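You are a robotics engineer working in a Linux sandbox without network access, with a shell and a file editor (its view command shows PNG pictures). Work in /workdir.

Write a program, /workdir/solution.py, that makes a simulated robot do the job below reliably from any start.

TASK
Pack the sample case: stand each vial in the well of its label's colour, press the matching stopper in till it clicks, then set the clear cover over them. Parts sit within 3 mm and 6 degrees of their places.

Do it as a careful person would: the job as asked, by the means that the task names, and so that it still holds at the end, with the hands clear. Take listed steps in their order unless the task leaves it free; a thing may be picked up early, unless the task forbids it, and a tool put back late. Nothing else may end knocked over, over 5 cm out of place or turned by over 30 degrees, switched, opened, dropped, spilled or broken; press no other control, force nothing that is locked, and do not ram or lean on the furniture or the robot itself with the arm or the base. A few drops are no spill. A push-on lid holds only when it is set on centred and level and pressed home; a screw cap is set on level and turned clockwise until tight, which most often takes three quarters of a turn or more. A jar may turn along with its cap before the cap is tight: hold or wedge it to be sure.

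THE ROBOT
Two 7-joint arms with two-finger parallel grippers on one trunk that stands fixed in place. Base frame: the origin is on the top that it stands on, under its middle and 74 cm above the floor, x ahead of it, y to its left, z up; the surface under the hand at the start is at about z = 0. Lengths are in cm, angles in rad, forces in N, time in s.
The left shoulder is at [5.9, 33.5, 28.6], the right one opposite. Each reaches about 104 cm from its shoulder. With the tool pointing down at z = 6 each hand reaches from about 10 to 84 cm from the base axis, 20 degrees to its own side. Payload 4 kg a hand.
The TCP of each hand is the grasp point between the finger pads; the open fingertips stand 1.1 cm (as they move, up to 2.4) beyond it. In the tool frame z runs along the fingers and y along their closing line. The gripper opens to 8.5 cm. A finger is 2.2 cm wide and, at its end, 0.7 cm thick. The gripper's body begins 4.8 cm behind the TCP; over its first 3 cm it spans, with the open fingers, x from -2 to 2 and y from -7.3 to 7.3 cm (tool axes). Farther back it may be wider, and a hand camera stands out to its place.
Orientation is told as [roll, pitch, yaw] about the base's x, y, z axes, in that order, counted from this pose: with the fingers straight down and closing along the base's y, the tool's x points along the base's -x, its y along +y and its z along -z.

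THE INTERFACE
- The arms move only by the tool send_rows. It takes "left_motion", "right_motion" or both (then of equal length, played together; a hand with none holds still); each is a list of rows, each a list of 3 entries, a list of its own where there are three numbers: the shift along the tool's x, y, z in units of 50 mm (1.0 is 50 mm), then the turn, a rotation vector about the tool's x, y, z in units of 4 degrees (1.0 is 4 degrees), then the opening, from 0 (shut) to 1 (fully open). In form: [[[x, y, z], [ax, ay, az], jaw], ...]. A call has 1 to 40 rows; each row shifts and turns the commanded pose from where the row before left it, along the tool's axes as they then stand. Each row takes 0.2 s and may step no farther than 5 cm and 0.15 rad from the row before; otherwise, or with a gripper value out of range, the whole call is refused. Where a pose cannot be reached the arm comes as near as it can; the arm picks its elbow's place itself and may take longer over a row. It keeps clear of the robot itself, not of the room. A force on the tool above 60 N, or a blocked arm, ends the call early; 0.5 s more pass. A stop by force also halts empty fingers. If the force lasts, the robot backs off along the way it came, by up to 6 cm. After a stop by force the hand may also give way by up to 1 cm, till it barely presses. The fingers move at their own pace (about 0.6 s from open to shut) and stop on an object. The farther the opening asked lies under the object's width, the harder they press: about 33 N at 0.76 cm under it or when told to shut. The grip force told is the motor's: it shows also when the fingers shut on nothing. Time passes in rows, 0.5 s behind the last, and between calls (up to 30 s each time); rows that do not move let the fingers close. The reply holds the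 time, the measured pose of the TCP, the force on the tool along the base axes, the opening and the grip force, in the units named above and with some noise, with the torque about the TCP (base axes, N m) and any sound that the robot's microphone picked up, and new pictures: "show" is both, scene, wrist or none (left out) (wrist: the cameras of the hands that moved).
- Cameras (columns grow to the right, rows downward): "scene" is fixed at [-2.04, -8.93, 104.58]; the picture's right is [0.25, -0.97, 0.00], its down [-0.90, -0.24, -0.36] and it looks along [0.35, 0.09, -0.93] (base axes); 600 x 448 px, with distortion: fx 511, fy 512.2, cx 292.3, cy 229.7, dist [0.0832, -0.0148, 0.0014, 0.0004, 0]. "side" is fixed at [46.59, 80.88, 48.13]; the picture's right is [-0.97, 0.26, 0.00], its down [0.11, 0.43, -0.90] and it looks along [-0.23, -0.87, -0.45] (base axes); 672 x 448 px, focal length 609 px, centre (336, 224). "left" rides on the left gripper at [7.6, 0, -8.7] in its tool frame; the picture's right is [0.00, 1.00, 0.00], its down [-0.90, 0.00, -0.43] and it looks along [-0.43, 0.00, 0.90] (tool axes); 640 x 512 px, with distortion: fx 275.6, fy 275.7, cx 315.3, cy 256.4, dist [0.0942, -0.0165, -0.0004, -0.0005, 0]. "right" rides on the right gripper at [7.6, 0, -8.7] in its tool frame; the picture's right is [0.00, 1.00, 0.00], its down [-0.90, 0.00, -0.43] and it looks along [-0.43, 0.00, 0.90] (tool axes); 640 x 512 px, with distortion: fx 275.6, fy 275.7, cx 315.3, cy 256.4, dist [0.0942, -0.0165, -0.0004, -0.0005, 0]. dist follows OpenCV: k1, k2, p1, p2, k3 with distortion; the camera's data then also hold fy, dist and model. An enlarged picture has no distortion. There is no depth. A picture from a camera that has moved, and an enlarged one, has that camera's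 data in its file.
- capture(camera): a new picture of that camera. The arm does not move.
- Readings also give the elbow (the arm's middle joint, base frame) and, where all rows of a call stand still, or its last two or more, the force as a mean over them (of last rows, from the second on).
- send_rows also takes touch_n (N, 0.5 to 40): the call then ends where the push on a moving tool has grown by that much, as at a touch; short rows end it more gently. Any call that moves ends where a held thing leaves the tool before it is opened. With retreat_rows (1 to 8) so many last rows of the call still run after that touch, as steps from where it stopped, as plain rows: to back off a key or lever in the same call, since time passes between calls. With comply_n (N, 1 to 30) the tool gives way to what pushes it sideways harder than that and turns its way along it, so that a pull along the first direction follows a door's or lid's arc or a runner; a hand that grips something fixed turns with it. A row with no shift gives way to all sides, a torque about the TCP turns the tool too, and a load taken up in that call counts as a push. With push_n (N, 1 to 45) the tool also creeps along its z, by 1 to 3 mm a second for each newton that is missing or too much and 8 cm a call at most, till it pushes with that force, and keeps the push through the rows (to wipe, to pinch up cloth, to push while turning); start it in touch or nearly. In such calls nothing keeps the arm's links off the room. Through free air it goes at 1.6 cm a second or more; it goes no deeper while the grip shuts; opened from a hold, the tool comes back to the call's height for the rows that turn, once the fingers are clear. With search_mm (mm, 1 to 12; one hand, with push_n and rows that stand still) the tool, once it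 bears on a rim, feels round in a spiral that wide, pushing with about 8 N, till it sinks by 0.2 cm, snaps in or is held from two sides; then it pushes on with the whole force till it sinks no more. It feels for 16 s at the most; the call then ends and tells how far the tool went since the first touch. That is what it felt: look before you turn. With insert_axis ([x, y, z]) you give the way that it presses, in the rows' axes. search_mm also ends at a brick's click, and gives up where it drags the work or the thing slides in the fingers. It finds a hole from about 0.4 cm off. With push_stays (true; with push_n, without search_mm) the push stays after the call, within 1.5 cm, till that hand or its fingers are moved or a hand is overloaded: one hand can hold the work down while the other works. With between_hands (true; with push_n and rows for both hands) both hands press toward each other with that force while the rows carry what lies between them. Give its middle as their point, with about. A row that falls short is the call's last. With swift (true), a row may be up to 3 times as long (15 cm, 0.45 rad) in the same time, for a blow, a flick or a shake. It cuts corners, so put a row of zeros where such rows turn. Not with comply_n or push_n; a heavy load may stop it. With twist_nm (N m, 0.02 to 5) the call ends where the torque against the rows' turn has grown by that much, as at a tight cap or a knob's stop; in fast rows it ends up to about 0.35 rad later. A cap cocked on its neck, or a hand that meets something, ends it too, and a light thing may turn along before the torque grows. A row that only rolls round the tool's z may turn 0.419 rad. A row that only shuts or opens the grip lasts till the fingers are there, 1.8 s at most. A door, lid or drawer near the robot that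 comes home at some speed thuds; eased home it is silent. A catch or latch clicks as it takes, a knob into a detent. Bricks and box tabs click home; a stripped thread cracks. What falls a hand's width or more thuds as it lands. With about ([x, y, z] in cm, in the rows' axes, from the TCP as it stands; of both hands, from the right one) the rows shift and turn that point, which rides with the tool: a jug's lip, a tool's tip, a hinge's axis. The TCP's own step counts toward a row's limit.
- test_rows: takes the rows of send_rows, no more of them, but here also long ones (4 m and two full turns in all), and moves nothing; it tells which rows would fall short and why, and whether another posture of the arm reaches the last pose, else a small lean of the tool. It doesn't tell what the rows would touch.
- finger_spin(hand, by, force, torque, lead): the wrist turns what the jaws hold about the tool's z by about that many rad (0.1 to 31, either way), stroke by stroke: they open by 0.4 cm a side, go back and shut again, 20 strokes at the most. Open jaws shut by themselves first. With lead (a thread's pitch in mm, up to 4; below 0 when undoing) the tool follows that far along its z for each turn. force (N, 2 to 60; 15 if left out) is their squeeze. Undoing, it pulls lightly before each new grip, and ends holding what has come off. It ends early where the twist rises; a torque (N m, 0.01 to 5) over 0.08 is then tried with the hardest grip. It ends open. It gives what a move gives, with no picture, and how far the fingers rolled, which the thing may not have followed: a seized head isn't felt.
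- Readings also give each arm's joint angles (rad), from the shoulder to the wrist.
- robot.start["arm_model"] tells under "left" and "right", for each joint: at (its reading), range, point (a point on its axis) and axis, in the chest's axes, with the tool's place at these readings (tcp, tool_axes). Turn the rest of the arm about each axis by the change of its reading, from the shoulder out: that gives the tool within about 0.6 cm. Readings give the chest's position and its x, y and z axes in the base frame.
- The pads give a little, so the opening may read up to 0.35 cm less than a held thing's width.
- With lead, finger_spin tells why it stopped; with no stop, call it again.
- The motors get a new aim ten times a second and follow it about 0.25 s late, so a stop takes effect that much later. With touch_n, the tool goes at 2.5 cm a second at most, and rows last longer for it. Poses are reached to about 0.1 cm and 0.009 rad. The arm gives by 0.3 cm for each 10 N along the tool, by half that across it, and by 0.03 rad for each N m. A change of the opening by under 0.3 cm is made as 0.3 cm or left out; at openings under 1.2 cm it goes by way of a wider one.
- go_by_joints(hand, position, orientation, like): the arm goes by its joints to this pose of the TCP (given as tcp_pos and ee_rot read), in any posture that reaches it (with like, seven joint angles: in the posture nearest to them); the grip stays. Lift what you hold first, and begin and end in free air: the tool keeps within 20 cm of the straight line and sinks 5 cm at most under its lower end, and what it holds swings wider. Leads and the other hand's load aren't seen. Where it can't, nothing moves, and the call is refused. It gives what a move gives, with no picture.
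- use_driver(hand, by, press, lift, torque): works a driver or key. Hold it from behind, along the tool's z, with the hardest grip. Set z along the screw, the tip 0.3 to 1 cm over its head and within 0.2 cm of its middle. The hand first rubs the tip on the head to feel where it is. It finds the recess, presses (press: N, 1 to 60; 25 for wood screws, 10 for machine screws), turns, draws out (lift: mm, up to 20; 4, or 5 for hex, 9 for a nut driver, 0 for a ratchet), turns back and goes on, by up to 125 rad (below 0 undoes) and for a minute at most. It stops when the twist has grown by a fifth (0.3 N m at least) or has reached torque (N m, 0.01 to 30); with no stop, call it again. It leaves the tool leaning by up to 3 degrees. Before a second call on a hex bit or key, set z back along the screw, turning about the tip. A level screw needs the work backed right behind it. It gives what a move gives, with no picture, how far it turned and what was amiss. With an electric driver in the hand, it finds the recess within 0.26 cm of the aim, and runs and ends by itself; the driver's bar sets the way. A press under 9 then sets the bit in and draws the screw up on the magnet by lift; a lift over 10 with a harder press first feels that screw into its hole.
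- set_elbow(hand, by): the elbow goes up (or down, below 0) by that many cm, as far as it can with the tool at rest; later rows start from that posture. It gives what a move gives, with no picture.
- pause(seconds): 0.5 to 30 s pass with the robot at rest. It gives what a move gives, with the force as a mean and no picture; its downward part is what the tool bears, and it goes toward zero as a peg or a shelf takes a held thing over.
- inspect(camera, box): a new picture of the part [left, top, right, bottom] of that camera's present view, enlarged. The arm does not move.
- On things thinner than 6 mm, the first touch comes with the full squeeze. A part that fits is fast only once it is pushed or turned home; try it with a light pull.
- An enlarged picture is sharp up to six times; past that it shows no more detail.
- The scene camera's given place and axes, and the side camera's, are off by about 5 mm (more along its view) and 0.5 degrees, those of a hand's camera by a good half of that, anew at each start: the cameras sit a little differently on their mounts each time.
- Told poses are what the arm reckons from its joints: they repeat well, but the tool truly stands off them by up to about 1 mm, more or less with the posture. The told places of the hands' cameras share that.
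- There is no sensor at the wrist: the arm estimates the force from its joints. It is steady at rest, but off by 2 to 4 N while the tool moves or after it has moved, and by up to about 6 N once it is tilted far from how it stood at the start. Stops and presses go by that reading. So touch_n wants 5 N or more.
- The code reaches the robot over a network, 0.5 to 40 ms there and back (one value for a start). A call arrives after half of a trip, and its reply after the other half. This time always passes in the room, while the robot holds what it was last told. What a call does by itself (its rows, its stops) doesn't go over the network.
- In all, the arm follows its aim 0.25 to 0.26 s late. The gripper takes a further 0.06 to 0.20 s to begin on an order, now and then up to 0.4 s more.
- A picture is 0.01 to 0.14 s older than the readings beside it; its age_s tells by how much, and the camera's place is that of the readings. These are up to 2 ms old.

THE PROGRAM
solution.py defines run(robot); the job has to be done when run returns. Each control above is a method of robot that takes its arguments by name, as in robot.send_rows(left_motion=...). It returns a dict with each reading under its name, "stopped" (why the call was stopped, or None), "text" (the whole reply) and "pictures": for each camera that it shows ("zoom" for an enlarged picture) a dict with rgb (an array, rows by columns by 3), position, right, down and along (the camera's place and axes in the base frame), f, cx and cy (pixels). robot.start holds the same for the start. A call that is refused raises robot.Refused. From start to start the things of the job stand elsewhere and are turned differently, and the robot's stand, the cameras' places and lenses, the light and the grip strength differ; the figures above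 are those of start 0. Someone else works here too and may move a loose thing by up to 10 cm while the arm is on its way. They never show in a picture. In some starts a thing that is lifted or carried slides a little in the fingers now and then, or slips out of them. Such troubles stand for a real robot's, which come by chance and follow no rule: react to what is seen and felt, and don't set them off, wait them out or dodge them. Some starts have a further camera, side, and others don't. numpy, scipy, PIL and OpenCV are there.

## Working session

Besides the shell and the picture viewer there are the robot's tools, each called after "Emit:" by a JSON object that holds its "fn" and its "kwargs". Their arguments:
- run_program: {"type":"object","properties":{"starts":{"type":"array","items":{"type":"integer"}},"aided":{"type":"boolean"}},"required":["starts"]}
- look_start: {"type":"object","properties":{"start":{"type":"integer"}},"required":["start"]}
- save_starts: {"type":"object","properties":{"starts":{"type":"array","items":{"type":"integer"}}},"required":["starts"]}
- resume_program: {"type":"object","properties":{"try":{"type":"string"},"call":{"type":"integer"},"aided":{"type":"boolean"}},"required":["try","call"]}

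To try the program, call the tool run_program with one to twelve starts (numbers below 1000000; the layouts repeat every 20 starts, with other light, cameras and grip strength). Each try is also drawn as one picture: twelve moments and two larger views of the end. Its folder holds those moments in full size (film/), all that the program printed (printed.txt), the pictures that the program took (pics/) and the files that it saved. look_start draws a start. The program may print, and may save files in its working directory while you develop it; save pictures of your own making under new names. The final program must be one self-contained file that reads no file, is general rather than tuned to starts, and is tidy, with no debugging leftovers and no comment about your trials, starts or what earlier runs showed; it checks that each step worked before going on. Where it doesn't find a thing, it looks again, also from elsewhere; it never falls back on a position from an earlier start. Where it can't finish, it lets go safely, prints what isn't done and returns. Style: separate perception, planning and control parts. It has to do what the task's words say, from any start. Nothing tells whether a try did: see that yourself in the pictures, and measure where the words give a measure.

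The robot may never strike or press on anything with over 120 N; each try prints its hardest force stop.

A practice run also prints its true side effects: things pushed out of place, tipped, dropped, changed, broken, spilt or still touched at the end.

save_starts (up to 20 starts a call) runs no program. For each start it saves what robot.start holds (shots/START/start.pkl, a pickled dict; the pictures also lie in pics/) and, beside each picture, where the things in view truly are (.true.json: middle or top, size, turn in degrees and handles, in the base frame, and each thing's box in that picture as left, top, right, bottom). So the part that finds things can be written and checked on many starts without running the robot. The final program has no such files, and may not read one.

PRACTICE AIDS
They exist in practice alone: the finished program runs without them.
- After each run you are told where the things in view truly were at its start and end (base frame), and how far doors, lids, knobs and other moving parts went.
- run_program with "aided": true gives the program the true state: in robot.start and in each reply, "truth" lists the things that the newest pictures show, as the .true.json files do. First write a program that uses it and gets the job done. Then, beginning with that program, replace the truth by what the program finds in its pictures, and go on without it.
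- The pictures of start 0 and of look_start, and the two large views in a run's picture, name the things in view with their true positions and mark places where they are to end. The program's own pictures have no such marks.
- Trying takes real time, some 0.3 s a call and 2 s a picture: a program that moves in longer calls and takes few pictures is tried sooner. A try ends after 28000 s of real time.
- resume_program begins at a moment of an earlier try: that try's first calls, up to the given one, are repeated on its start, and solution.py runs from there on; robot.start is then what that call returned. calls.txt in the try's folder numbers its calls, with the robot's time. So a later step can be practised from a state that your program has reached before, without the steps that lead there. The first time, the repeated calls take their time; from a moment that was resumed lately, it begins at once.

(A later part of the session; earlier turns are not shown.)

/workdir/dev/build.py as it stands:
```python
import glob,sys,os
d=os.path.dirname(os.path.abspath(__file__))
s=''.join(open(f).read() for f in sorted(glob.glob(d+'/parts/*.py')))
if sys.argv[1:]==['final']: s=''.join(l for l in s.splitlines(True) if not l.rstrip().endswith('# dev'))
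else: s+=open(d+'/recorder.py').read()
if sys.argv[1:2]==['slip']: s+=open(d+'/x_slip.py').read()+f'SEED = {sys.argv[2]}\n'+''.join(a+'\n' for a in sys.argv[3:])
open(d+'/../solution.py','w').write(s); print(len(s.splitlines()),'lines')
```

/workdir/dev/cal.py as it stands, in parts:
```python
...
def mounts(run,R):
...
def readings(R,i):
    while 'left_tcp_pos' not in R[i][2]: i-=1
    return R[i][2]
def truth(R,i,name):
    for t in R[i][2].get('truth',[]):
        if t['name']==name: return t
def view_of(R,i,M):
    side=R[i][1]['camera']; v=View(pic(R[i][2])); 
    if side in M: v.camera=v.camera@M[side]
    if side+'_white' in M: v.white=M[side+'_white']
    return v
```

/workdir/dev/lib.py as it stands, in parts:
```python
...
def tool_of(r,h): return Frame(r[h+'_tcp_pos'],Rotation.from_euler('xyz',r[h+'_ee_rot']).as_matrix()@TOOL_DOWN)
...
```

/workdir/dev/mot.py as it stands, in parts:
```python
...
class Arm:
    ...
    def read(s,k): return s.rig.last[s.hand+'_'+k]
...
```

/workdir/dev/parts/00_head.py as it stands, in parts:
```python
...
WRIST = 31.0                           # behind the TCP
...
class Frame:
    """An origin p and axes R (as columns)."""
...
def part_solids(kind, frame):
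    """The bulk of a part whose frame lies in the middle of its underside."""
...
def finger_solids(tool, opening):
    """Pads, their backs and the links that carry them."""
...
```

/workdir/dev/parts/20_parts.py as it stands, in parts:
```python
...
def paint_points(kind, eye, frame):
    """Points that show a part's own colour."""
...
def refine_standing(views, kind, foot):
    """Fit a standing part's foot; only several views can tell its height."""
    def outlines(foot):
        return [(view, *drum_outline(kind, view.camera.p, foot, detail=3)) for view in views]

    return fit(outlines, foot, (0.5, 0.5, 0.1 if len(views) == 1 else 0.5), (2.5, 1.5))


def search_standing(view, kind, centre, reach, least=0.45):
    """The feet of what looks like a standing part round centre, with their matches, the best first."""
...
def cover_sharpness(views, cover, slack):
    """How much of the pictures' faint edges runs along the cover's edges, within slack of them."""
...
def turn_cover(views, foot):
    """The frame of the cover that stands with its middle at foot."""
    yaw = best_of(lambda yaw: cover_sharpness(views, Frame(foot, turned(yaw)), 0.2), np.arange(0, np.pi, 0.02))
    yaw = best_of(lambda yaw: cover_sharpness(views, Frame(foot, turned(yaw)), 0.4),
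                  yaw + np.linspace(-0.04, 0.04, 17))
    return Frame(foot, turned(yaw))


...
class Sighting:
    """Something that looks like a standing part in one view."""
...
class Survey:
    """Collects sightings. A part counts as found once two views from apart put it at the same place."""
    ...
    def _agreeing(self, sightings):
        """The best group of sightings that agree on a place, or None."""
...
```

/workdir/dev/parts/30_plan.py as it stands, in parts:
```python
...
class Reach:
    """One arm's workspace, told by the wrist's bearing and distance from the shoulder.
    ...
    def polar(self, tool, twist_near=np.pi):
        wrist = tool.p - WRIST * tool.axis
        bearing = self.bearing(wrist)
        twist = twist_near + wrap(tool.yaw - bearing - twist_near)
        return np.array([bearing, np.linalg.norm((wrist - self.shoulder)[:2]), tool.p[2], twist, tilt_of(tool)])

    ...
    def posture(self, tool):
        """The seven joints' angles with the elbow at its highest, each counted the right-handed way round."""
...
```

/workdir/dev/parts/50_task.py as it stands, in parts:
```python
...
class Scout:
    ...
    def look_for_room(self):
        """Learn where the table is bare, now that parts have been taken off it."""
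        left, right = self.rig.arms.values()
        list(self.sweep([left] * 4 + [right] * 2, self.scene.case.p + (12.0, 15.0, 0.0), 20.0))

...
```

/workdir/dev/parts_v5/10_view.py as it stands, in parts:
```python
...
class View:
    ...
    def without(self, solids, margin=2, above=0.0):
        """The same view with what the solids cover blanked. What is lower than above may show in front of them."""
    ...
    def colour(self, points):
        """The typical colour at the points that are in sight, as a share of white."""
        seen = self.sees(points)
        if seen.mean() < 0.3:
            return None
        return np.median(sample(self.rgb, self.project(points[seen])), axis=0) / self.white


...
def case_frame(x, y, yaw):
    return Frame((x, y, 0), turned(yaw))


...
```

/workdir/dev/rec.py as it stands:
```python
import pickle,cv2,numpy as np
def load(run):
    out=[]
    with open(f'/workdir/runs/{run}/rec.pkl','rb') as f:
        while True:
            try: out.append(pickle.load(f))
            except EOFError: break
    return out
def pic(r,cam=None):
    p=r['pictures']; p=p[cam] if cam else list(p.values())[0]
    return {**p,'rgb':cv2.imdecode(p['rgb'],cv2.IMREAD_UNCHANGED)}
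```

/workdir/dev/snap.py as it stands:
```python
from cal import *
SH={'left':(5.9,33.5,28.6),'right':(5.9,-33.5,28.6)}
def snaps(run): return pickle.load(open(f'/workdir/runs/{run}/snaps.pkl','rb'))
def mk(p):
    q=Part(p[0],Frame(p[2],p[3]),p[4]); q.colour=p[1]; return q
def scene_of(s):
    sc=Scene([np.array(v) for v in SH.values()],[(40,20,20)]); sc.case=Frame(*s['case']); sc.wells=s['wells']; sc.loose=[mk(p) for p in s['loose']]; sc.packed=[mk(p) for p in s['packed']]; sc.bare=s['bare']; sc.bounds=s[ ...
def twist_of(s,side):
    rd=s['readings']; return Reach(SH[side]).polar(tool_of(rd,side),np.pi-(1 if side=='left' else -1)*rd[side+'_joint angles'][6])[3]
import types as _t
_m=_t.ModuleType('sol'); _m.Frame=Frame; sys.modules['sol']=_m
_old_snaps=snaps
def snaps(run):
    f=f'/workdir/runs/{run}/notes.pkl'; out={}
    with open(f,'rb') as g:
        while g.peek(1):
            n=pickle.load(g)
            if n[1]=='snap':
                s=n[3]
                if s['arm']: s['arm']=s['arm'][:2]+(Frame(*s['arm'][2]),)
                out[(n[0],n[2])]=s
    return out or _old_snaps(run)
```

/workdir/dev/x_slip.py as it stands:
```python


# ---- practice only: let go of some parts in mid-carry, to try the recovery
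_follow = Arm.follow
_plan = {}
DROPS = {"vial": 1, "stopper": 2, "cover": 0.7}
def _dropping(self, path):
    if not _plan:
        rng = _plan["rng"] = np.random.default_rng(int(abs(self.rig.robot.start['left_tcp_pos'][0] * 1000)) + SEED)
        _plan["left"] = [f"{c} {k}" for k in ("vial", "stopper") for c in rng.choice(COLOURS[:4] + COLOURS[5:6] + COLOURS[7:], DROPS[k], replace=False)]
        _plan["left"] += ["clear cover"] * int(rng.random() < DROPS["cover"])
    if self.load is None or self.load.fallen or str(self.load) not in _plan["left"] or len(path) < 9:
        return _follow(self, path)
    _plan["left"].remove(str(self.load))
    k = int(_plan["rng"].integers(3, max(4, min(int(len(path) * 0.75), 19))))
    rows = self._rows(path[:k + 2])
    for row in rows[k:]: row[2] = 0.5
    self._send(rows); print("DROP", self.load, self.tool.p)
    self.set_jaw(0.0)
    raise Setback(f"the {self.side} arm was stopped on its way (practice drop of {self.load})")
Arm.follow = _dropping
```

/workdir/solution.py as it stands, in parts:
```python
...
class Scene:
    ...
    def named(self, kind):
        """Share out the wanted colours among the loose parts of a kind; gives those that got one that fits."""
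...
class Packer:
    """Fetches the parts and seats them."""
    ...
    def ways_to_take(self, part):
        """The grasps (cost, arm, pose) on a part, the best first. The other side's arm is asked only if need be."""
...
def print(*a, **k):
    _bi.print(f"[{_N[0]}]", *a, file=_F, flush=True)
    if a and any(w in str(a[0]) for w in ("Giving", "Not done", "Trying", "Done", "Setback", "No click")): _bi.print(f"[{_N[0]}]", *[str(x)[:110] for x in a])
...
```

```bash
cd /workdir/dev && cat >> x_slip.py <<'EOF'
MOVE_COVER = lambda case: False
_choose = Packer.choose
def _choosing(self, kind):
    sc = self.scene
    if kind == "stopper" and len(sc.packed) == 14 and not sc.attempts["clear cover"] and MOVE_COVER(sc.case.p):
        self.scout.look_for_room(); cover = sc.named("cover")[0]; print("practice: moving the cover")
        return cover, self.ways_to_take(cover)
    return _choose(self, kind)
Packer.choose = _choosing
EOF
cd /workdir && python3 dev/build.py slip 7 'DROPS={"vial":1,"stopper":2,"cover":0}' 'MOVE_COVER=lambda p: p[1] > -12' && python3 -c "import ast;ast.parse(open('solution.py').read())"
```

```text
2173 lines
```

Emit:
{"fn": "run_program", "kwargs": {"starts": [89,61,95,96,64,70], "aided": true}}

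```text
start 89: the program ran to its end; ended at 973 s after 625 calls; force stops 0; side effects: none; picture: runs/018_start89/film.png
truly, at the start (base frame, cm): sample case middle [32.3, -17.0, 1.6], turned 179.0 degrees; black vial middle [44.6, 7.4, 3.2], turned 68.0 degrees; yellow vial middle [37.9, 17.0, 3.2], turned -113.0 degrees; green vial middle [31.7, 3.2, 3.2], turned 179.0 degrees; red vial middle [29.8, 11.1, 3.2], turned -152.0 degrees; purple vial middle [27.3, -1.4, 3.2], turned 33.0 degrees; orange vial middle [45.5, 15.4, 3.2], turned 7.0 degrees; white vial middle [45.6, 20.0, 3.2], turned -9.0 degrees; blue vial middle [35.9, 12.7, 3.2], turned -2.0 degrees; case cover middle [40.9, -48.2, 5.0], turned -89.0 degrees; black stopper middle [7.0, -54.4, 1.0], turned -61.0 degrees; yellow stopper middle [32.3, -57.0, 1.4], turned -73.0 degrees; green stopper middle [30.3, -36.6, 1.4], turned -177.0 degrees; red stopper middle [31.1, -45.5, 1.4], turned -89.0 degrees; purple stopper middle [23.6, -57.7, 1.4], turned 69.0 degrees; orange stopper middle [3.2, -43.3, 1.0], turned -23.0 degrees
truly, at the end (base frame, cm): sample case middle [32.3, -17.0, 1.6], turned 179.0 degrees; black vial middle [39.2, -19.4, 4.0], turned 21.0 degrees; yellow vial middle [34.6, -19.3, 4.0], turned 100.0 degrees; green vial middle [30.0, -19.2, 4.0], turned 168.0 degrees; red vial middle [25.3, -19.1, 4.0], turned -42.0 degrees; purple vial middle [39.3, -14.8, 4.0], turned -127.0 degrees; orange vial middle [34.7, -14.7, 4.0], turned -82.0 degrees; white vial middle [30.0, -14.7, 4.0], turned 22.0 degrees; blue vial middle [25.4, -14.5, 4.0], turned -61.0 degrees; case cover middle [32.3, -16.9, 5.8], turned -1.0 degrees; black stopper middle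 [39.2, -19.4, 6.9], turned -115.0 degrees; yellow stopper middle [34.6, -19.3, 6.9], turned 77.0 degrees; green stopper middle [30.0, -19.2, 6.9], turned -137.0 degrees; red stopper middle [25.3, -19.1, 6.9], turned 92.0 degrees; purple stopper middle [39.3, -14.8, 6.9], turned -144.0 degrees; orange stopper middle [34.7, -14.7, 6.9], turned 19.0 degrees
[121] Setback: the left arm was stopped on its way (practice drop of yellow vial).
[303] Setback: the right arm was stopped on its way (practice drop of yellow stopper).
[347] Setback: the purple stopper is not where it was.
[374] Setback: the right arm was stopped on its way (practice drop of black stopper).
[625] Done: the case is packed and covered.
real 952 calls 625

start 61: the program ran to its end; ended at 942 s after 645 calls; force stops 0; side effects: none; picture: runs/018_start61/film.png
truly, at the start (base frame, cm): sample case middle [30.3, -12.7, 1.6], turned 29.0 degrees; black vial middle [42.7, 5.9, 3.2], turned 64.0 degrees; yellow vial middle [36.5, 10.3, 3.2], turned 25.0 degrees; green vial middle [48.9, 5.4, 3.2], turned 69.0 degrees; red vial middle [38.3, 23.9, 3.2], turned -83.0 degrees; purple vial middle [44.5, 17.2, 3.2], turned 121.0 degrees; orange vial middle [38.1, 3.4, 3.2], turned 41.0 degrees; white vial middle [50.7, 17.7, 3.2], turned 162.0 degrees; blue vial middle [38.2, 18.1, 3.2], turned 103.0 degrees; case cover middle [44.1, -42.7, 5.0], turned -85.0 degrees; black stopper middle [12.0, -41.6, 1.0], turned -165.0 degrees; yellow stopper middle [34.9, -55.0, 1.4], turned 80.0 degrees; green stopper middle [32.0, -33.9, 1.4], turned -21.0 degrees; red stopper middle [35.1, -28.4, 1.0], turned 14.0 degrees; purple stopper middle [28.8, -29.4, 1.0], turned 171.0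 degrees; orange stopper middle [20.7, -55.5, 1.0], turned -156.0 degrees
truly, at the end (base frame, cm): sample case middle [30.2, -12.6, 1.6], turned 29.0 degrees; black vial middle [23.1, -13.9, 4.0], turned 84.0 degrees; yellow vial middle [27.1, -11.6, 4.0], turned 64.0 degrees; green vial middle [31.2, -9.5, 4.0], turned -51.0 degrees; red vial middle [35.2, -7.3, 4.0], turned -133.0 degrees; purple vial middle [25.3, -17.9, 4.0], turned 71.0 degrees; orange vial middle [29.3, -15.7, 4.0], turned 21.0 degrees; white vial middle [33.3, -13.6, 4.0], turned 113.0 degrees; blue vial middle [37.4, -11.3, 4.0], turned -97.0 degrees; case cover middle [30.3, -12.6, 5.8], turned 29.0 degrees; black stopper middle [23.1, -13.9, 6.9], turned -65.0 degrees; yellow stopper middle [27.1, -11.6, 6.9], turned 93.0 degrees; green stopper middle [31.2, -9.5, 6.9], turned -99.0 degrees; red stopper middle [35.2, -7.3, 6.9], turned -66.0 degrees; purple stopper middle [25.3, -17.9, 6.9], turned -98.0 degrees; orange stopper middle [29.3, -15.7, 6.9], turned -107.0 degrees
[125] Setback: the left arm was stopped on its way (practice drop of red vial).
[218] Setback: the right arm was stopped on its way (practice drop of green stopper).
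[333] Setback: the right arm was stopped on its way (practice drop of yellow stopper).
[360] Setback: the right arm was stopped on its way.
[540] Setback: the left arm found no way.
[645] Done: the case is packed and covered.
real 980 calls 645

start 95: the program ran to its end; ended at 946 s after 623 calls; force stops 0; side effects: none; picture: runs/018_start95/film.png
truly, at the start (base frame, cm): sample case middle [22.8, 6.5, 1.6], turned 149.0 degrees; black vial middle [34.5, 23.7, 3.2], turned 100.0 degrees; yellow vial middle [29.2, 22.4, 3.2], turned 51.0 degrees; green vial middle [39.9, 44.1, 3.2], turned 164.0 degrees; red vial middle [25.2, 34.3, 3.2], turned -32.0 degrees; purple vial middle [33.7, 40.5, 3.2], turned 105.0 degrees; orange vial middle [39.0, 33.0, 3.2], turned 54.0 degrees; white vial middle [39.4, 22.8, 3.2], turned 129.0 degrees; blue vial middle [30.4, 30.3, 3.2], turned 78.0 degrees; case cover middle [32.5, -22.5, 5.0], turned -90.0 degrees; black stopper middle [2.8, -11.0, 1.0], turned -49.0 degrees; yellow stopper middle [22.7, -30.9, 1.4], turned -90.0 degrees; green stopper middle [41.6, -15.6, 1.0], turned -10.0 degrees; red stopper middle [22.7, -19.7, 1.4], turned -90.0 degrees; purple stopper middle [13.9, -25.9, 1.4], turned 155.0 degrees; orange stopper middle [5.7, -24.3, 1.0], turned -36.0 degrees
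truly, at the end (base frame, cm): sample case middle [22.8, 6.6, 1.6], turned 149.0 degrees; black vial middle [27.6, 1.1, 4.0], turned -70.0 degrees; yellow vial middle [23.6, 3.3, 4.0], turned 21.0 degrees; green vial middle [19.7, 5.8, 4.0], turned -175.0 degrees; red vial middle [15.7, 8.1, 4.0], turned -111.0 degrees; purple vial middle [29.9, 4.9, 4.0], turned -135.0 degrees; orange vial middle [26.0, 7.4, 4.0], turned -19.0 degrees; white vial middle [22.0, 9.6, 4.0], turned 39.0 degrees; blue vial middle [18.1, 12.2, 4.0], turned 99.0 degrees; case cover middle [22.8, 6.6, 5.8], turned -31.0 degrees; black stopper middle [27.6, 1.1, 6.9], turned 169.0 degrees; yellow stopper middle [23.6, 3.3, 6.9], turned -70.0 degrees; green stopper middle [19.7, 5.8, 6.9], turned 122.0 degrees; red stopper middle [15.7, 8.1, 6.9], turned -80.0 degrees; purple stopper middle [29.9, 4.9, 6.9], turned -46.0 degrees; orange stopper middle [26.0, 7.4, 6.9], turned -56.0 degrees
[129] Setback: the left arm was stopped on its way (practice drop of orange vial).
[249] Setback: the right arm was stopped on its way (practice drop of green stopper).
[296] Setback: the left arm was stopped on its way (practice drop of black stopper).
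[502] Setback: no hand gets to the green stopper.
[623] Done: the case is packed and covered.
real 881 calls 623

start 96: the program ran to its end; ended at 820 s after 596 calls; force stops 0; side effects: none; picture: runs/018_start96/film.png
truly, at the start (base frame, cm): sample case middle [23.7, 6.3, 1.6], turned 172.0 degrees; black vial middle [35.9, 32.7, 3.2], turned 3.0 degrees; yellow vial middle [43.3, 29.7, 3.2], turned -123.0 degrees; green vial middle [43.6, 24.2, 3.2], turned -134.0 degrees; red vial middle [27.9, 38.6, 3.2], turned 50.0 degrees; purple vial middle [42.9, 42.8, 3.2], turned -23.0 degrees; orange vial middle [43.1, 38.5, 3.2], turned -10.0 degrees; white vial middle [32.4, 21.1, 3.2], turned -141.0 degrees; blue vial middle [33.5, 27.3, 3.2], turned 135.0 degrees; case cover middle [40.7, -24.8, 5.0], turned -83.0 degrees; black stopper middle [24.4, -35.1, 1.4], turned 129.0 degrees; yellow stopper middle [30.4, -23.8, 1.4], turned -160.0 degrees; green stopper middle [30.0, -16.2, 1.4], turned -4.0 degrees; red stopper middle [36.9, -10.5, 1.0], turned -170.0 degrees; purple stopper middle [11.7, -26.2, 1.0], turned 98.0 degrees; orange stopper middle [13.5, -16.1, 1.0], turned -57.0 degrees
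truly, at the end (base frame, cm): sample case middle [23.7, 6.4, 1.6], turned 172.0 degrees; black vial middle [30.2, 3.2, 4.0], turned 172.0 degrees; yellow vial middle [25.8, 3.7, 4.0], turned 177.0 degrees; green vial middle [21.1, 4.5, 4.0], turned -114.0 degrees; red vial middle [16.6, 5.1, 4.0], turned 94.0 degrees; purple vial middle [30.9, 7.6, 4.0], turned 176.0 degrees; orange vial middle [26.3, 8.2, 4.0], turned -100.0 degrees; white vial middle [21.8, 9.0, 4.0], turned 169.0 degrees; blue vial middle [17.3, 9.6, 4.0], turned 52.0 degrees; case cover middle [23.7, 6.4, 5.8], turned -8.0 degrees; black stopper middle [30.2, 3.2, 6.9], turned -135.0 degrees; yellow stopper middle [25.8, 3.7, 6.9], turned 169.0 degrees; green stopper middle [21.1, 4.5, 6.9], turned 76.0 degrees; red stopper middle [16.6, 5.1, 6.9], turned 121.0 degrees; purple stopper middle [30.9, 7.6, 6.9], turned 133.0 degrees; orange stopper middle [26.3, 8.2, 6.9], turned -78.0 degrees
[103] Setback: the left arm was stopped on its way (practice drop of red vial).
[312] Setback: the right arm was stopped on its way (practice drop of black stopper).
[439] Setback: the right arm was stopped on its way (practice drop of purple stopper).
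[489] Setback: the left arm found no way.
[596] Done: the case is packed and covered.
real 877 calls 596

start 64: the program ran to its end; ended at 399 s after 259 calls; force stops 3, the hardest at 68 N; side effects: vial black is still touched; picture: runs/018_start64/film.png
truly, at the start (base frame, cm): sample case middle [29.4, 2.4, 1.6], turned -170.0 degrees; black vial middle [46.2, 23.6, 3.2], turned 104.0 degrees; yellow vial middle [36.3, 41.8, 3.2], turned 174.0 degrees; green vial middle [38.2, 36.1, 3.2], turned -28.0 degrees; red vial middle [48.5, 28.4, 3.2], turned 68.0 degrees; purple vial middle [31.4, 26.0, 3.2], turned -14.0 degrees; orange vial middle [49.9, 34.2, 3.2], turned -161.0 degrees; white vial middle [42.6, 29.7, 3.2], turned 35.0 degrees; blue vial middle [37.8, 26.0, 3.2], turned 115.0 degrees; case cover middle [42.5, -22.5, 5.0], turned -90.0 degrees; black stopper middle [14.8, -30.9, 1.0], turned -61.0 degrees; yellow stopper middle [32.1, -31.9, 1.4], turned -80.0 degrees; green stopper middle [51.9, -13.8, 1.0], turned 1.0 degrees; red stopper middle [33.7, -12.2, 1.4], turned -154.0 degrees; purple stopper middle [14.9, -13.9, 1.0], turned 94.0 degrees; orange stopper middle [29.0, -15.8, 1.4], turned 38.0 degrees
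truly, at the end (base frame, cm): sample case middle [29.4, 2.4, 1.6], turned -170.0 degrees; black vial middle [42.5, 43.2, 27.0], turned -65.0 degrees; yellow vial middle [32.1, 0.6, 4.0], turned 74.0 degrees; green vial middle [27.5, -0.2, 4.0], turned -88.0 degrees; red vial middle [23.0, -1.1, 4.0], turned 178.0 degrees; purple vial middle [35.8, 6.0, 4.0], turned -72.0 degrees; orange vial middle [31.2, 5.2, 4.0], turned 139.0 degrees; white vial middle [26.7, 4.3, 4.0], turned -15.0 degrees; blue vial middle [22.2, 3.4, 4.0], turned 175.0 degrees; case cover middle [42.6, -22.5, 5.0], turned -90.0 degrees; black stopper middle [14.8, -30.9, 1.0], turned -61.0 degrees; yellow stopper middle [32.1, -31.9, 1.4], turned -80.0 degrees; green stopper middle [51.9, -13.8, 1.0], turned 1.0 degrees; red stopper middle [33.7, -12.2, 1.4], turned -154.0 degrees; purple stopper middle [14.9, -13.9, 1.0], turned 94.0 degrees; orange stopper middle [29.0, -15.8, 1.4], turned 38.0 degrees
[95] Setback: the left arm was stopped on its way (practice drop of black vial).
[243] Setback: the left arm fell short.
[245] Trying again: the left arm was stopped on its way.
[247] Trying again: the left arm fell short.
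[249] Giving up: the left arm was stopped on its way.
[251] Trying again: the left arm fell short.
[253] Trying again: the left arm was stopped on its way.
[257] Trying again: the left arm fell short.
[259] Not done: black vial, red stopper, orange stopper, yellow stopper, green stopper, blue stopper, purple stopper
real 355 calls 259

start 70: the program ran to its end; ended at 943 s after 614 calls; force stops 0; side effects: none; picture: runs/018_start70/film.png
truly, at the start (base frame, cm): sample case middle [38.9, -8.0, 1.6], turned 169.0 degrees; black vial middle [44.3, 9.6, 3.2], turned -42.0 degrees; yellow vial middle [39.9, 10.0, 3.2], turned -86.0 degrees; green vial middle [34.5, 11.2, 3.2], turned -118.0 degrees; red vial middle [50.6, 23.6, 3.2], turned -86.0 degrees; purple vial middle [42.1, 15.1, 3.2], turned 166.0 degrees; orange vial middle [36.9, 25.6, 3.2], turned 35.0 degrees; white vial middle [34.2, 20.1, 3.2], turned -7.0 degrees; blue vial middle [50.5, 14.7, 3.2], turned -101.0 degrees; case cover middle [45.7, -36.0, 5.0], turned -90.0 degrees; black stopper middle [14.9, -44.9, 1.0], turned -123.0 degrees; yellow stopper middle [35.5, -45.4, 1.4], turned -160.0 degrees; green stopper middle [35.8, -27.7, 1.4], turned -90.0 degrees; red stopper middle [34.9, -33.7, 1.4], turned -145.0 degrees; purple stopper middle [20.6, -23.6, 1.0], turned -102.0 degrees; orange stopper middle [14.6, -32.4, 1.0], turned -31.0 degrees
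truly, at the end (base frame, cm): sample case middle [38.8, -7.9, 1.6], turned 170.0 degrees; black vial middle [45.3, -11.3, 4.0], turned -164.0 degrees; yellow vial middle [40.7, -10.5, 4.0], turned -106.0 degrees; green vial middle [36.2, -9.8, 4.0], turned -41.0 degrees; red vial middle [31.6, -8.9, 4.0], turned -4.0 degrees; purple vial middle [46.0, -6.8, 4.0], turned -24.0 degrees; orange vial middle [41.6, -6.0, 4.0], turned -44.0 degrees; white vial middle [37.0, -5.2, 4.0], turned -87.0 degrees; blue vial middle [32.4, -4.5, 4.0], turned -132.0 degrees; case cover middle [38.8, -7.9, 5.8], turned 170.0 degrees; black stopper middle [45.3, -11.3, 6.9], turned 47.0 degrees; yellow stopper middle [40.7, -10.5, 6.9], turned -60.0 degrees; green stopper middle [36.2, -9.8, 6.9], turned -29.0 degrees; red stopper middle [31.6, -8.9, 6.9], turned 123.0 degrees; purple stopper middle [46.0, -6.8, 6.9], turned 150.0 degrees; orange stopper middle [41.6, -6.0, 6.9], turned -81.0 degrees
[74] Setback: the left arm was stopped on its way (practice drop of black vial).
[235] Setback: the right arm was stopped on its way (practice drop of red stopper).
[387] Setback: the left arm was stopped on its way (practice drop of purple stopper).
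[546] Setback: the right arm was stopped on its way.
[614] Done: the case is packed and covered.
real 907 calls 614
```

```bash
cd /workdir; awk -F'[][]' '$2>=95' runs/018_start64/log.txt | grep -v -E " locate|case \[|seated \(|push|touch \[.{0,14}-?0\.[0-2]|grip " | sed 's/array//g; s/  */ /g' | awk -F'[][]' '$2<125 || $2>205' | cut -c1-230
```

```text
[95] Setback: the left arm was stopped on its way (practice drop of black vial).
[100] look left [40. 22. 21.] 0.9 0.0 0
[105] look left [51. 19. 21.] 3.9 0.0 0
[108] stray [64.9 33.5 1.3] [ 0.79 -0.61 -0.02] 0.62
[108] unwind left [0.967, 0.295, 0.852, 1.948, -0.264, 1.014, -1.953] [ 0.3 0.24 0. 1.92 -0. 0.98 -2.25] [40.4 22.37 20.95]
[109] -> left [0.305, 0.241, 0.01, 1.923, -0.002, 0.981, -2.251] [15.69, 30.49, 69.51] [40.38 22.38 20.9 ]
[118] elbow left [-0.171, 0.623, -0.56, 1.602, 0.307, 1.499, -0.106] [29.8, 37.71, 62.91] [39.88 29.31 19.33]
[119] -> left [0.098, 0.559, -0.129, 1.611, 0.133, 1.454, 0.098] [28.22, 31.4, 64.32] [39.92 29.21 19.29]
[122] examine 3 (([65.06, 33.51, 1.26]), ([ 0.77, -0.63, 0. ])) 9.9
[122] found vial [('black', 0.0), ('red', 30.0)]
[122] orange vial 189.1 0.14
[208] elbow left [0.047, 0.763, 0.463, 1.775, -1.379, 0.812, -1.105] [35.31, 32.21, 58.81] [65.29 33.2 9.75]
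[209] -> left [-0.026, 0.742, 0.347, 1.772, -1.323, 0.742, -1.127] [34.61, 34.29, 59.4] [65.32 33.24 9.82]
[210] relocate [ 0.01 -0.03 -0.04] [ 0.77 -0.64 -0.02] 0.72
[212] relocate [-0. -0.06 0.03] [ 0.78 -0.63 -0.01] 0.71
[213] grasp left [65.23 33.28 2.79] -0.69 -0.62 0.13 0.01
[219] set down [40. 24.2 3.2] 1.57 -0.62 24 0.34 [-0. 1. 0.01]
[224] stray [39.7 24. 1.4] [0. 1. 0.02] 0.73
[233] examine 3 (([39.75, 23.95, 1.6 ]), ([0. , 1. , 0.01])) 12.2
[233] found vial [('black', 0.0), ('blue', 24.2)]
[233] black vial 350.6 1.12
[237] relocate [-0.02 -0.06 -0.07] [0.01 1. 0.02] 0.81
[239] relocate [-0. 0.02 0. ] [0. 1. 0.01] 0.77
[240] grasp left [39.75 26.2 3.19] -1.57 -0.62 3.0 -0.07
[243] Setback: the left arm fell short.
[245] stopped: stopped in row 8 (left hand): the force on the tool passed its limit at 68 N (the readings are from after the stop); the commanded pose is now the measured one
[245] Trying again: the left arm was stopped on its way.
[247] Trying again: the left arm fell short.
[249] stopped: stopped in row 9 (left hand): the force on the tool passed its limit at 66 N (the readings are from after the stop); the commanded pose is now the measured one
[249] Giving up: the left arm was stopped on its way.
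[251] Trying again: the left arm fell short.
[253] stopped: stopped in row 9 (left hand): the force on the tool passed its limit at 67 N (the readings are from after the stop); the commanded pose is now the measured one
[253] Trying again: the left arm was stopped on its way.
[257] Trying again: the left arm fell short.
[259] Not done: black vial, red stopper, orange stopper, yellow stopper, green stopper, blue stopper, purple stopper, white stopper, black stopper, clear cover.
```

View /workdir/runs/018_start64/film.png

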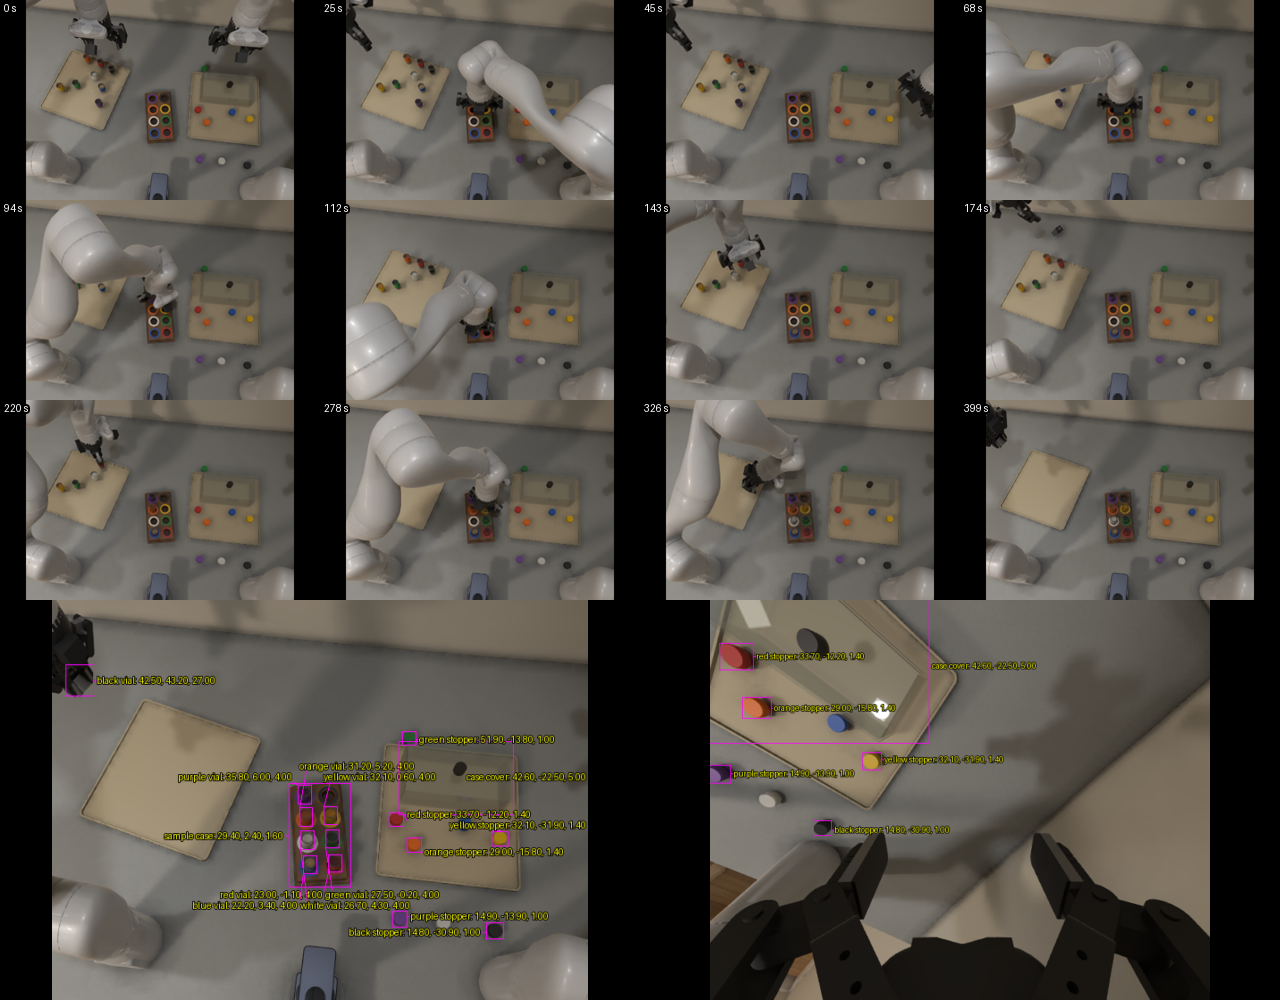

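```bash
cd /workdir/dev && cat t_trace.py; python3 t_trace.py 018_start64 left 239 259 | cut -c1-230
```

```text
from snap import *
np.set_printoptions(suppress=True,linewidth=200,precision=2)
run,s,a,b=sys.argv[1],sys.argv[2],int(sys.argv[3]),int(sys.argv[4]); R=load(run); re=Reach(SH[s]); last=None
for i in range(a,b):
    n,kw,r=R[i]
    if not isinstance(r,dict) or 'left_joint angles' not in r: continue
    j=np.array(r[s+'_joint angles']); t=tool_of(r,s)
    if last is None or np.abs(j-last).max()>.03: print(i,n[:9],len(kw.get(s+'_motion',[])),j,re.polar(t),round(np.linalg.norm(r[s+'_elbow']-re.elbow(t))),(r.get('stopped') or '')[:50])
    last=j
240 send_rows 7 [-0.29  0.76  0.04  2.17 -1.02  0.73 -0.3 ] [ 0.3  35.64  3.12  4.41 -0.62] 0 
243 send_rows 32 [ 1.55  1.23  0.52  0.92  0.46  1.35 -2.01] [-1.37 66.83 10.44  5.04  0.98] 7 
257 send_rows 28 [ 0.08  0.26  0.42  1.77 -0.11  1.16 -0.77] [ 0.23 38.82 25.05  4.05 -0.02] 3 
```

```bash
cd /workdir/dev && python3 - <<'EOF'
from snap import *
np.set_printoptions(suppress=True,linewidth=200,precision=2)
R=load('018_start64'); re=Reach(SH['left']); side='left'
for n in range(241,259):
    name,kw,r=R[n]
    if name=='test_rows': print(n,name,r['text'][:200]); continue
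    if name!='send_rows' or 'left_motion' not in kw: print(n,name,list(kw)); continue
    f=tool_of(readings(R,n-1),side); fs=[]
    for s,t,j in kw['left_motion']:
        f=f@Frame(np.array(s)*5,Rotation.from_rotvec(np.array(t)*4,degrees=True).as_matrix()); fs.append(f)
    print(n,len(fs),'aim',f.p,re.posture(f),'got',r['left_tcp_pos'],r['left_joint angles'],r['left_elbow'],r['left_force'],(r['stopped'] or '')[:30])
    if n==243:
        for g in fs[::3]: print('     ',g.p,re.polar(g),re.posture(g),(g.p-WRIST*g.axis))
        print(r['text'][-500:])
print(R[242][2]['right_tcp_pos'] if 'right_tcp_pos' in R[242][2] else readings(R,242)['right_tcp_pos'], readings(R,243)['right_elbow'])
EOF
```

```text
241 3 aim [39.78 26.22  3.12] [ 0.3   0.76  0.    2.17 -1.01  0.71 -0.32] got [39.78, 26.23, 3.14] [-0.293, 0.759, 0.038, 2.169, -1.018, 0.733, -0.298] [33.61, 41.9, 59.1] [-2.3, -1.9, 2.1] 
242 test_rows every row is in reach
243 32 aim [ 41.67 -18.8    7.5 ] [-1.36  1.23  0.    0.9   0.88  1.46 -2.2 ] got [41.73, -19.23, 10.44] [1.555, 1.234, 0.518, 0.916, 0.459, 1.353, -2.007] [7.29, -6.8, 42.22] [-7.5, 6.9, 44.5] 
      [39.8  26.23  5.61] [ 0.3  35.64  5.61  4.41 -0.62] [ 0.3   0.69  0.    2.17 -0.95  0.75 -0.41] [39.9  44.19 30.88]
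      [39.86 26.23 13.03] [ 0.3  35.64 13.03  4.41 -0.62] [ 0.3   0.5   0.    2.13 -0.78  0.9  -0.65] [39.9  44.19 38.3 ]
      [41.41 25.72 15.5 ] [ 0.22 37.27 15.5   4.44 -0.54] [ 0.22  0.44  0.    2.04 -0.65  0.94 -0.83] [42.3  41.52 42.15]
      [46.07 22.93 15.5 ] [-0.05 42.16 15.5   4.54 -0.29] [-0.05  0.46  0.    1.84 -0.36  0.92 -1.16] [48.02 31.58 45.21]
      [50.22 17.98 15.5 ] [-0.31 47.04 15.5   4.63 -0.04] [-0.31  0.54  0.    1.66 -0.05  0.95 -1.46] [50.73 19.24 46.47]
      [52.86 10.78 15.5 ] [-0.57 51.9  15.5   4.73  0.2 ] [-0.57  0.64  0.    1.48  0.24  1.03 -1.71] [49.6   5.49 45.87]
      [52.93  1.67 15.5 ] [-0.83 56.74 15.5   4.83  0.45] [-0.83  0.77  0.    1.31  0.49  1.16 -1.91] [44.11 -8.45 43.44]
      [49.44 -8.59 15.5 ] [-1.09 61.55 15.5   4.92  0.69] [-1.09  0.93  0.    1.12  0.7   1.33 -2.04] [ 34.13 -21.2   39.33]
      [ 41.67 -18.8   15.5 ] [-1.36 66.33 15.5   5.02  0.94] [-1.36  1.12  0.    0.89  0.88  1.55 -2.1 ] [ 19.99 -31.31  33.78]
      [ 41.67 -18.8   10.17] [-1.36 66.33 10.17  5.02  0.94] [-1.36  1.19  0.    0.9   0.88  1.49 -2.17] [ 19.99 -31.31  28.45]
      [ 41.67 -18.8    7.5 ] [-1.36 66.33  7.5   5.02  0.94] [-1.36  1.23  0.    0.9   0.88  1.46 -2.2 ] [ 19.99 -31.31  25.78]
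_tcp_pos: [41.97, -42.05, 28.0]
right_ee_rot: [0.0, 0.005, -2.483]
right_force: [0.6, -0.7, -0.9]
right_mean force: [0.57, -0.71, -0.95]
right_ft_torque: [0.23, 0.18, 0.05]
right_opening: 8.53
right_grasp_force: 0.0
right_joint angles: [-0.141, 0.18, 0.134, 1.752, -0.031, 1.21, 0.942]
right_elbow: [13.42, -34.61, 69.99]
left joints allow a turn about the tool's z of: [5.236, -1.396]
chest position: [-0.02, 0.01, 28.58]
chest axes: [[1.0, 0.0, 0.0006], [0.0, 1.0, -0.0003], [-0.0006, 0.0003, 1.0]]
244 test_rows every row is in reach
245 10 aim [ 41.67 -18.8    7.5 ] [-1.36  1.23  0.    0.9   0.88  1.46 -2.2 ] got [41.63, -18.57, 9.96] [1.555, 1.23, 0.522, 0.939, 0.449, 1.34, -1.998] [7.19, -6.69, 42.41] [-3.1, 0.4, 2.7] stopped in row 8 (left hand): 
246 test_rows every row is in reach
247 10 aim [ 41.67 -18.8    7.5 ] [-1.36  1.23  0.    0.9   0.88  1.46 -2.2 ] got [41.7, -18.9, 9.95] [1.552, 1.232, 0.522, 0.927, 0.442, 1.342, -1.993] [7.41, -6.8, 42.3] [-10.7, 8.5, 38.2] 
248 test_rows every row is in reach
249 10 aim [ 41.67 -18.8    7.5 ] [-1.36  1.23  0.    0.9   0.88  1.46 -2.2 ] got [41.72, -18.64, 9.98] [1.559, 1.23, 0.532, 0.937, 0.438, 1.337, -1.995] [7.09, -6.8, 42.31] [-3.2, 0.5, 4.3] stopped in row 9 (left hand): 
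250 test_rows every row is in reach
251 10 aim [ 41.67 -18.8    7.5 ] [-1.36  1.23  0.    0.9   0.88  1.46 -2.2 ] got [41.71, -18.9, 9.93] [1.56, 1.236, 0.536, 0.932, 0.436, 1.335, -1.995] [7.11, -6.81, 42.12] [-9.4, 8.0, 37.5] 
252 test_rows every row is in reach
253 10 aim [ 41.67 -18.8    7.5 ] [-1.36  1.23  0.    0.9   0.88  1.46 -2.2 ] got [41.62, -18.69, 9.98] [1.564, 1.232, 0.543, 0.937, 0.429, 1.335, -1.99] [6.9, -6.79, 42.2] [-3.0, 0.6, 2.3] stopped in row 9 (left hand): 
254 test_rows every row is in reach
255 10 aim [ 41.67 -18.8    7.5 ] [-1.36  1.23  0.    0.9   0.88  1.46 -2.2 ] got [41.78, -18.9, 9.94] [1.559, 1.232, 0.541, 0.934, 0.424, 1.33, -1.986] [7.09, -6.8, 42.29] [-11.4, 9.2, 39.8] 
256 test_rows every row is in reach
257 28 aim [42. 42. 28.] [ 0.23  0.18  0.    1.75  0.    1.21 -0.91] got [42.93, 42.18, 25.05] [0.08, 0.255, 0.417, 1.773, -0.112, 1.162, -0.77] [16.9, 32.7, 69.18] [-1.5, -1.0, 0.6] 
258 test_rows every row is in reach
[41.98, -42.06, 27.96] [13.42, -34.61, 69.99]
```

```bash
cd /workdir/dev && awk -F'[][]' '$2<60' ../runs/018_start64/log.txt | grep -E "found|look|calib" | sed 's/array//g; s/  */ /g' | cut -c1-140; python3 - <<'EOF'
from snap import *
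S=snaps('018_start64'); s=[s for (n,t),s in S.items() if t=='set_down' and n==241][0]; sc=scene_of(s)
for p in sc.loose: print(p,p.frame.p,round(p.frame.yaw,2))
EOF
```

```text
[13] calibration right [-0.2 -0.06 -0.6 ] [29.39 2.53 0. ] 0.174 [0.94, 0.94, 0.93] [165.83883667 153.22645569 139.78198242] [7, 2, 3, 5, 6,
[13] found stopper [ 33.74 -12.11 0.34] -0.0 [('red', 0.1), ('orange', 13.5)]
[13] found stopper [ 29.04 -15.71 0.34] -0.0 [('orange', 0.0), ('red', 17.6)]
[19] found stopper [ 34.22 -25.19 0.37] -0.0 [('blue', 0.0), ('purple', 21.6)]
[19] found stopper [ 51.92 -13.63 -0.04] -0.0 [('green', 0.0), ('black', 19.5)]
[19] found cover [ 18.21 -14.55 0.21] 1.564 []
[19] look right [ 31. -24. 21.] 4.6 0.01 5
[24] found stopper [ 15.17 -21.61 0.07] -0.0 [('white', 0.0), ('blue', 26.0)]
[24] found stopper [ 32.12 -31.74 0.39] -0.0 [('yellow', 0.0), ('orange', 24.6)]
[24] found stopper [ 14.76 -30.77 -0.01] -0.0 [('black', 0.0), ('blue', 22.0)]
[24] look right [ 33. -33. 21.] 0.9 0.0 1
[29] found stopper [ 14.91 -13.8 0.1 ] -0.0 [('purple', 0.3), ('white', 20.1)]
[41] calibration left [-0.07 0.03 0.01] [29.4 2.53 0. ] 0.175 [0.96, 0.96, 0.95] [188.86190796 177.56095886 166.29916382] [7, 2, 3, 5, 6, 0,
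[41] found vial [31.5 26.41 0.16] -0.0 [('purple', 0.4), ('black', 15.0)]
[44] found vial [37.83 26.08 0.37] -0.0 [('blue', 0.1), ('purple', 22.8)]
[44] look left [32. 33. 21.] 3.9 0.0 7
[48] found vial [46.17 23.67 0.39] -0.0 [('black', 0.0), ('red', 30.0)]
[48] found vial [49.93 34.24 0.27] -0.0 [('orange', 0.1), ('red', 18.2)]
[48] found vial [48.53 28.52 0.35] -0.0 [('red', 0.1), ('orange', 13.4)]
[48] found vial [38.26 36.19 0.26] -0.0 [('green', 1.5), ('black', 8.2)]
[48] found vial [36.25 41.81 0.35] -0.0 [('yellow', 0.0), ('orange', 22.2)]
[48] found vial [42.58 29.82 0.39] -0.0 [('white', 0.0), ('red', 30.0)]
red stopper [ 33.736 -12.106   0.338] -0.0
orange stopper [ 29.037 -15.706   0.336] -0.0
blue stopper [ 34.222 -25.193   0.366] -0.0
green stopper [ 51.922 -13.629  -0.038] -0.0
clear cover [ 18.206 -14.555   0.213] 1.56
white stopper [ 15.166 -21.606   0.066] -0.0
yellow stopper [ 32.123 -31.735   0.386] -0.0
black stopper [ 14.76  -30.767  -0.011] -0.0
purple stopper [ 14.907 -13.804   0.1  ] -0.0
```

```bash
cd /workdir/dev && cat > t_knob.py <<'EOF'
from snap import *
import glob,re as _re
for d in sorted(glob.glob('/workdir/runs/01[1-8]*'))[int(sys.argv[1])::2]:
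    run=d.split('/')[-1]
    if not os.path.exists(d+'/notes.pkl') or not os.path.exists(d+'/rec.pkl'): continue
    R=[]
    with open(d+'/rec.pkl','rb') as f:
        for _ in range(75):
            try: R.append(pickle.load(f))
            except EOFError: break
    try: M=mounts(run,R); M['right_white']
    except Exception: continue
    tr=truth(R,0,'case cover'); tc=truth(R,0,'sample case')
    if tr is None: continue
    P=lambda t: np.array(t.get('middle',t.get('position')))
    case=case_frame(*P(tc)[:2],np.radians(tc['turn'] if 'turn' in tc else tc['turned']))
    idx=[]
    for i,(n,k,r) in enumerate(R):
        if n=='capture' and k['camera']=='left': break
        if n=='capture' and k['camera']=='right': idx.append(i)
    S=[]
    for i in idx:
        rd=readings(R,i); v=view_of(R,i,M).without(finger_solids(tool_of(rd,'right'),8.5)+part_solids('case',case))
        for m,foot in search_standing(v,'cover',np.append(v.camera.p[:2],.24),33): S.append(Sighting(v,'cover',foot,m))
    def col(s):
        pts=paint_points('cover',s.view.camera.p,Frame(s.foot)); return s.view.colour(pts)
    def desc(c): return 'none' if c is None else f'{c.mean():.2f}/{np.ptp(c)/(c.max()+.15):.2f}'
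    true=[s for s in S if np.linalg.norm(s.foot[:2]-P(tr)[:2])<1]; false=[s for s in S if not any(s is t for t in true)]
    print(run,len(idx),'T',[f'{s.match:.2f} {desc(col(s))}' for s in true],'| F',len(false),'dark:',[f'{s.match:.2f} {desc(col(s))}' for s in false if col(s) is not None and col(s).mean()<.5 and np.ptp(col(s))/(col(s).max()+.15)<.2 and s.match>.55],flush=True)
    sv=Survey(['cover']); left=S
    while g:=sv._agreeing(left):
        views=[s.view for s in g]; fr=turn_cover(views,refine_standing(views,'cover',np.mean([s.foot for s in g],axis=0)))
        left=[s for s in left if not any(s is o for o in g)]
        ok=np.linalg.norm(fr.p[:2]-P(tr)[:2])<1
        print('     ','true ' if ok else 'FALSE',fr.p.round(1),'sharp',round(cover_sharpness(views,fr,.2),3),'' if ok else [f'{s.match:.2f} {desc(col(s))}' for s in g])
EOF
python3 -c "
from rec import *
import pickle
f=open('/workdir/runs/018_start64/rec.pkl','rb'); r=pickle.load(f); print(r[2]['truth'][0])"
```

```text
{'name': 'sample case', 'centre': [29.4, 2.4, 1.6], 'size': [20.0, 10.4, 3.2], 'yaw': -170.0, 'tilt': 0, 'foot_top_z': [0.0, 3.2]}
```

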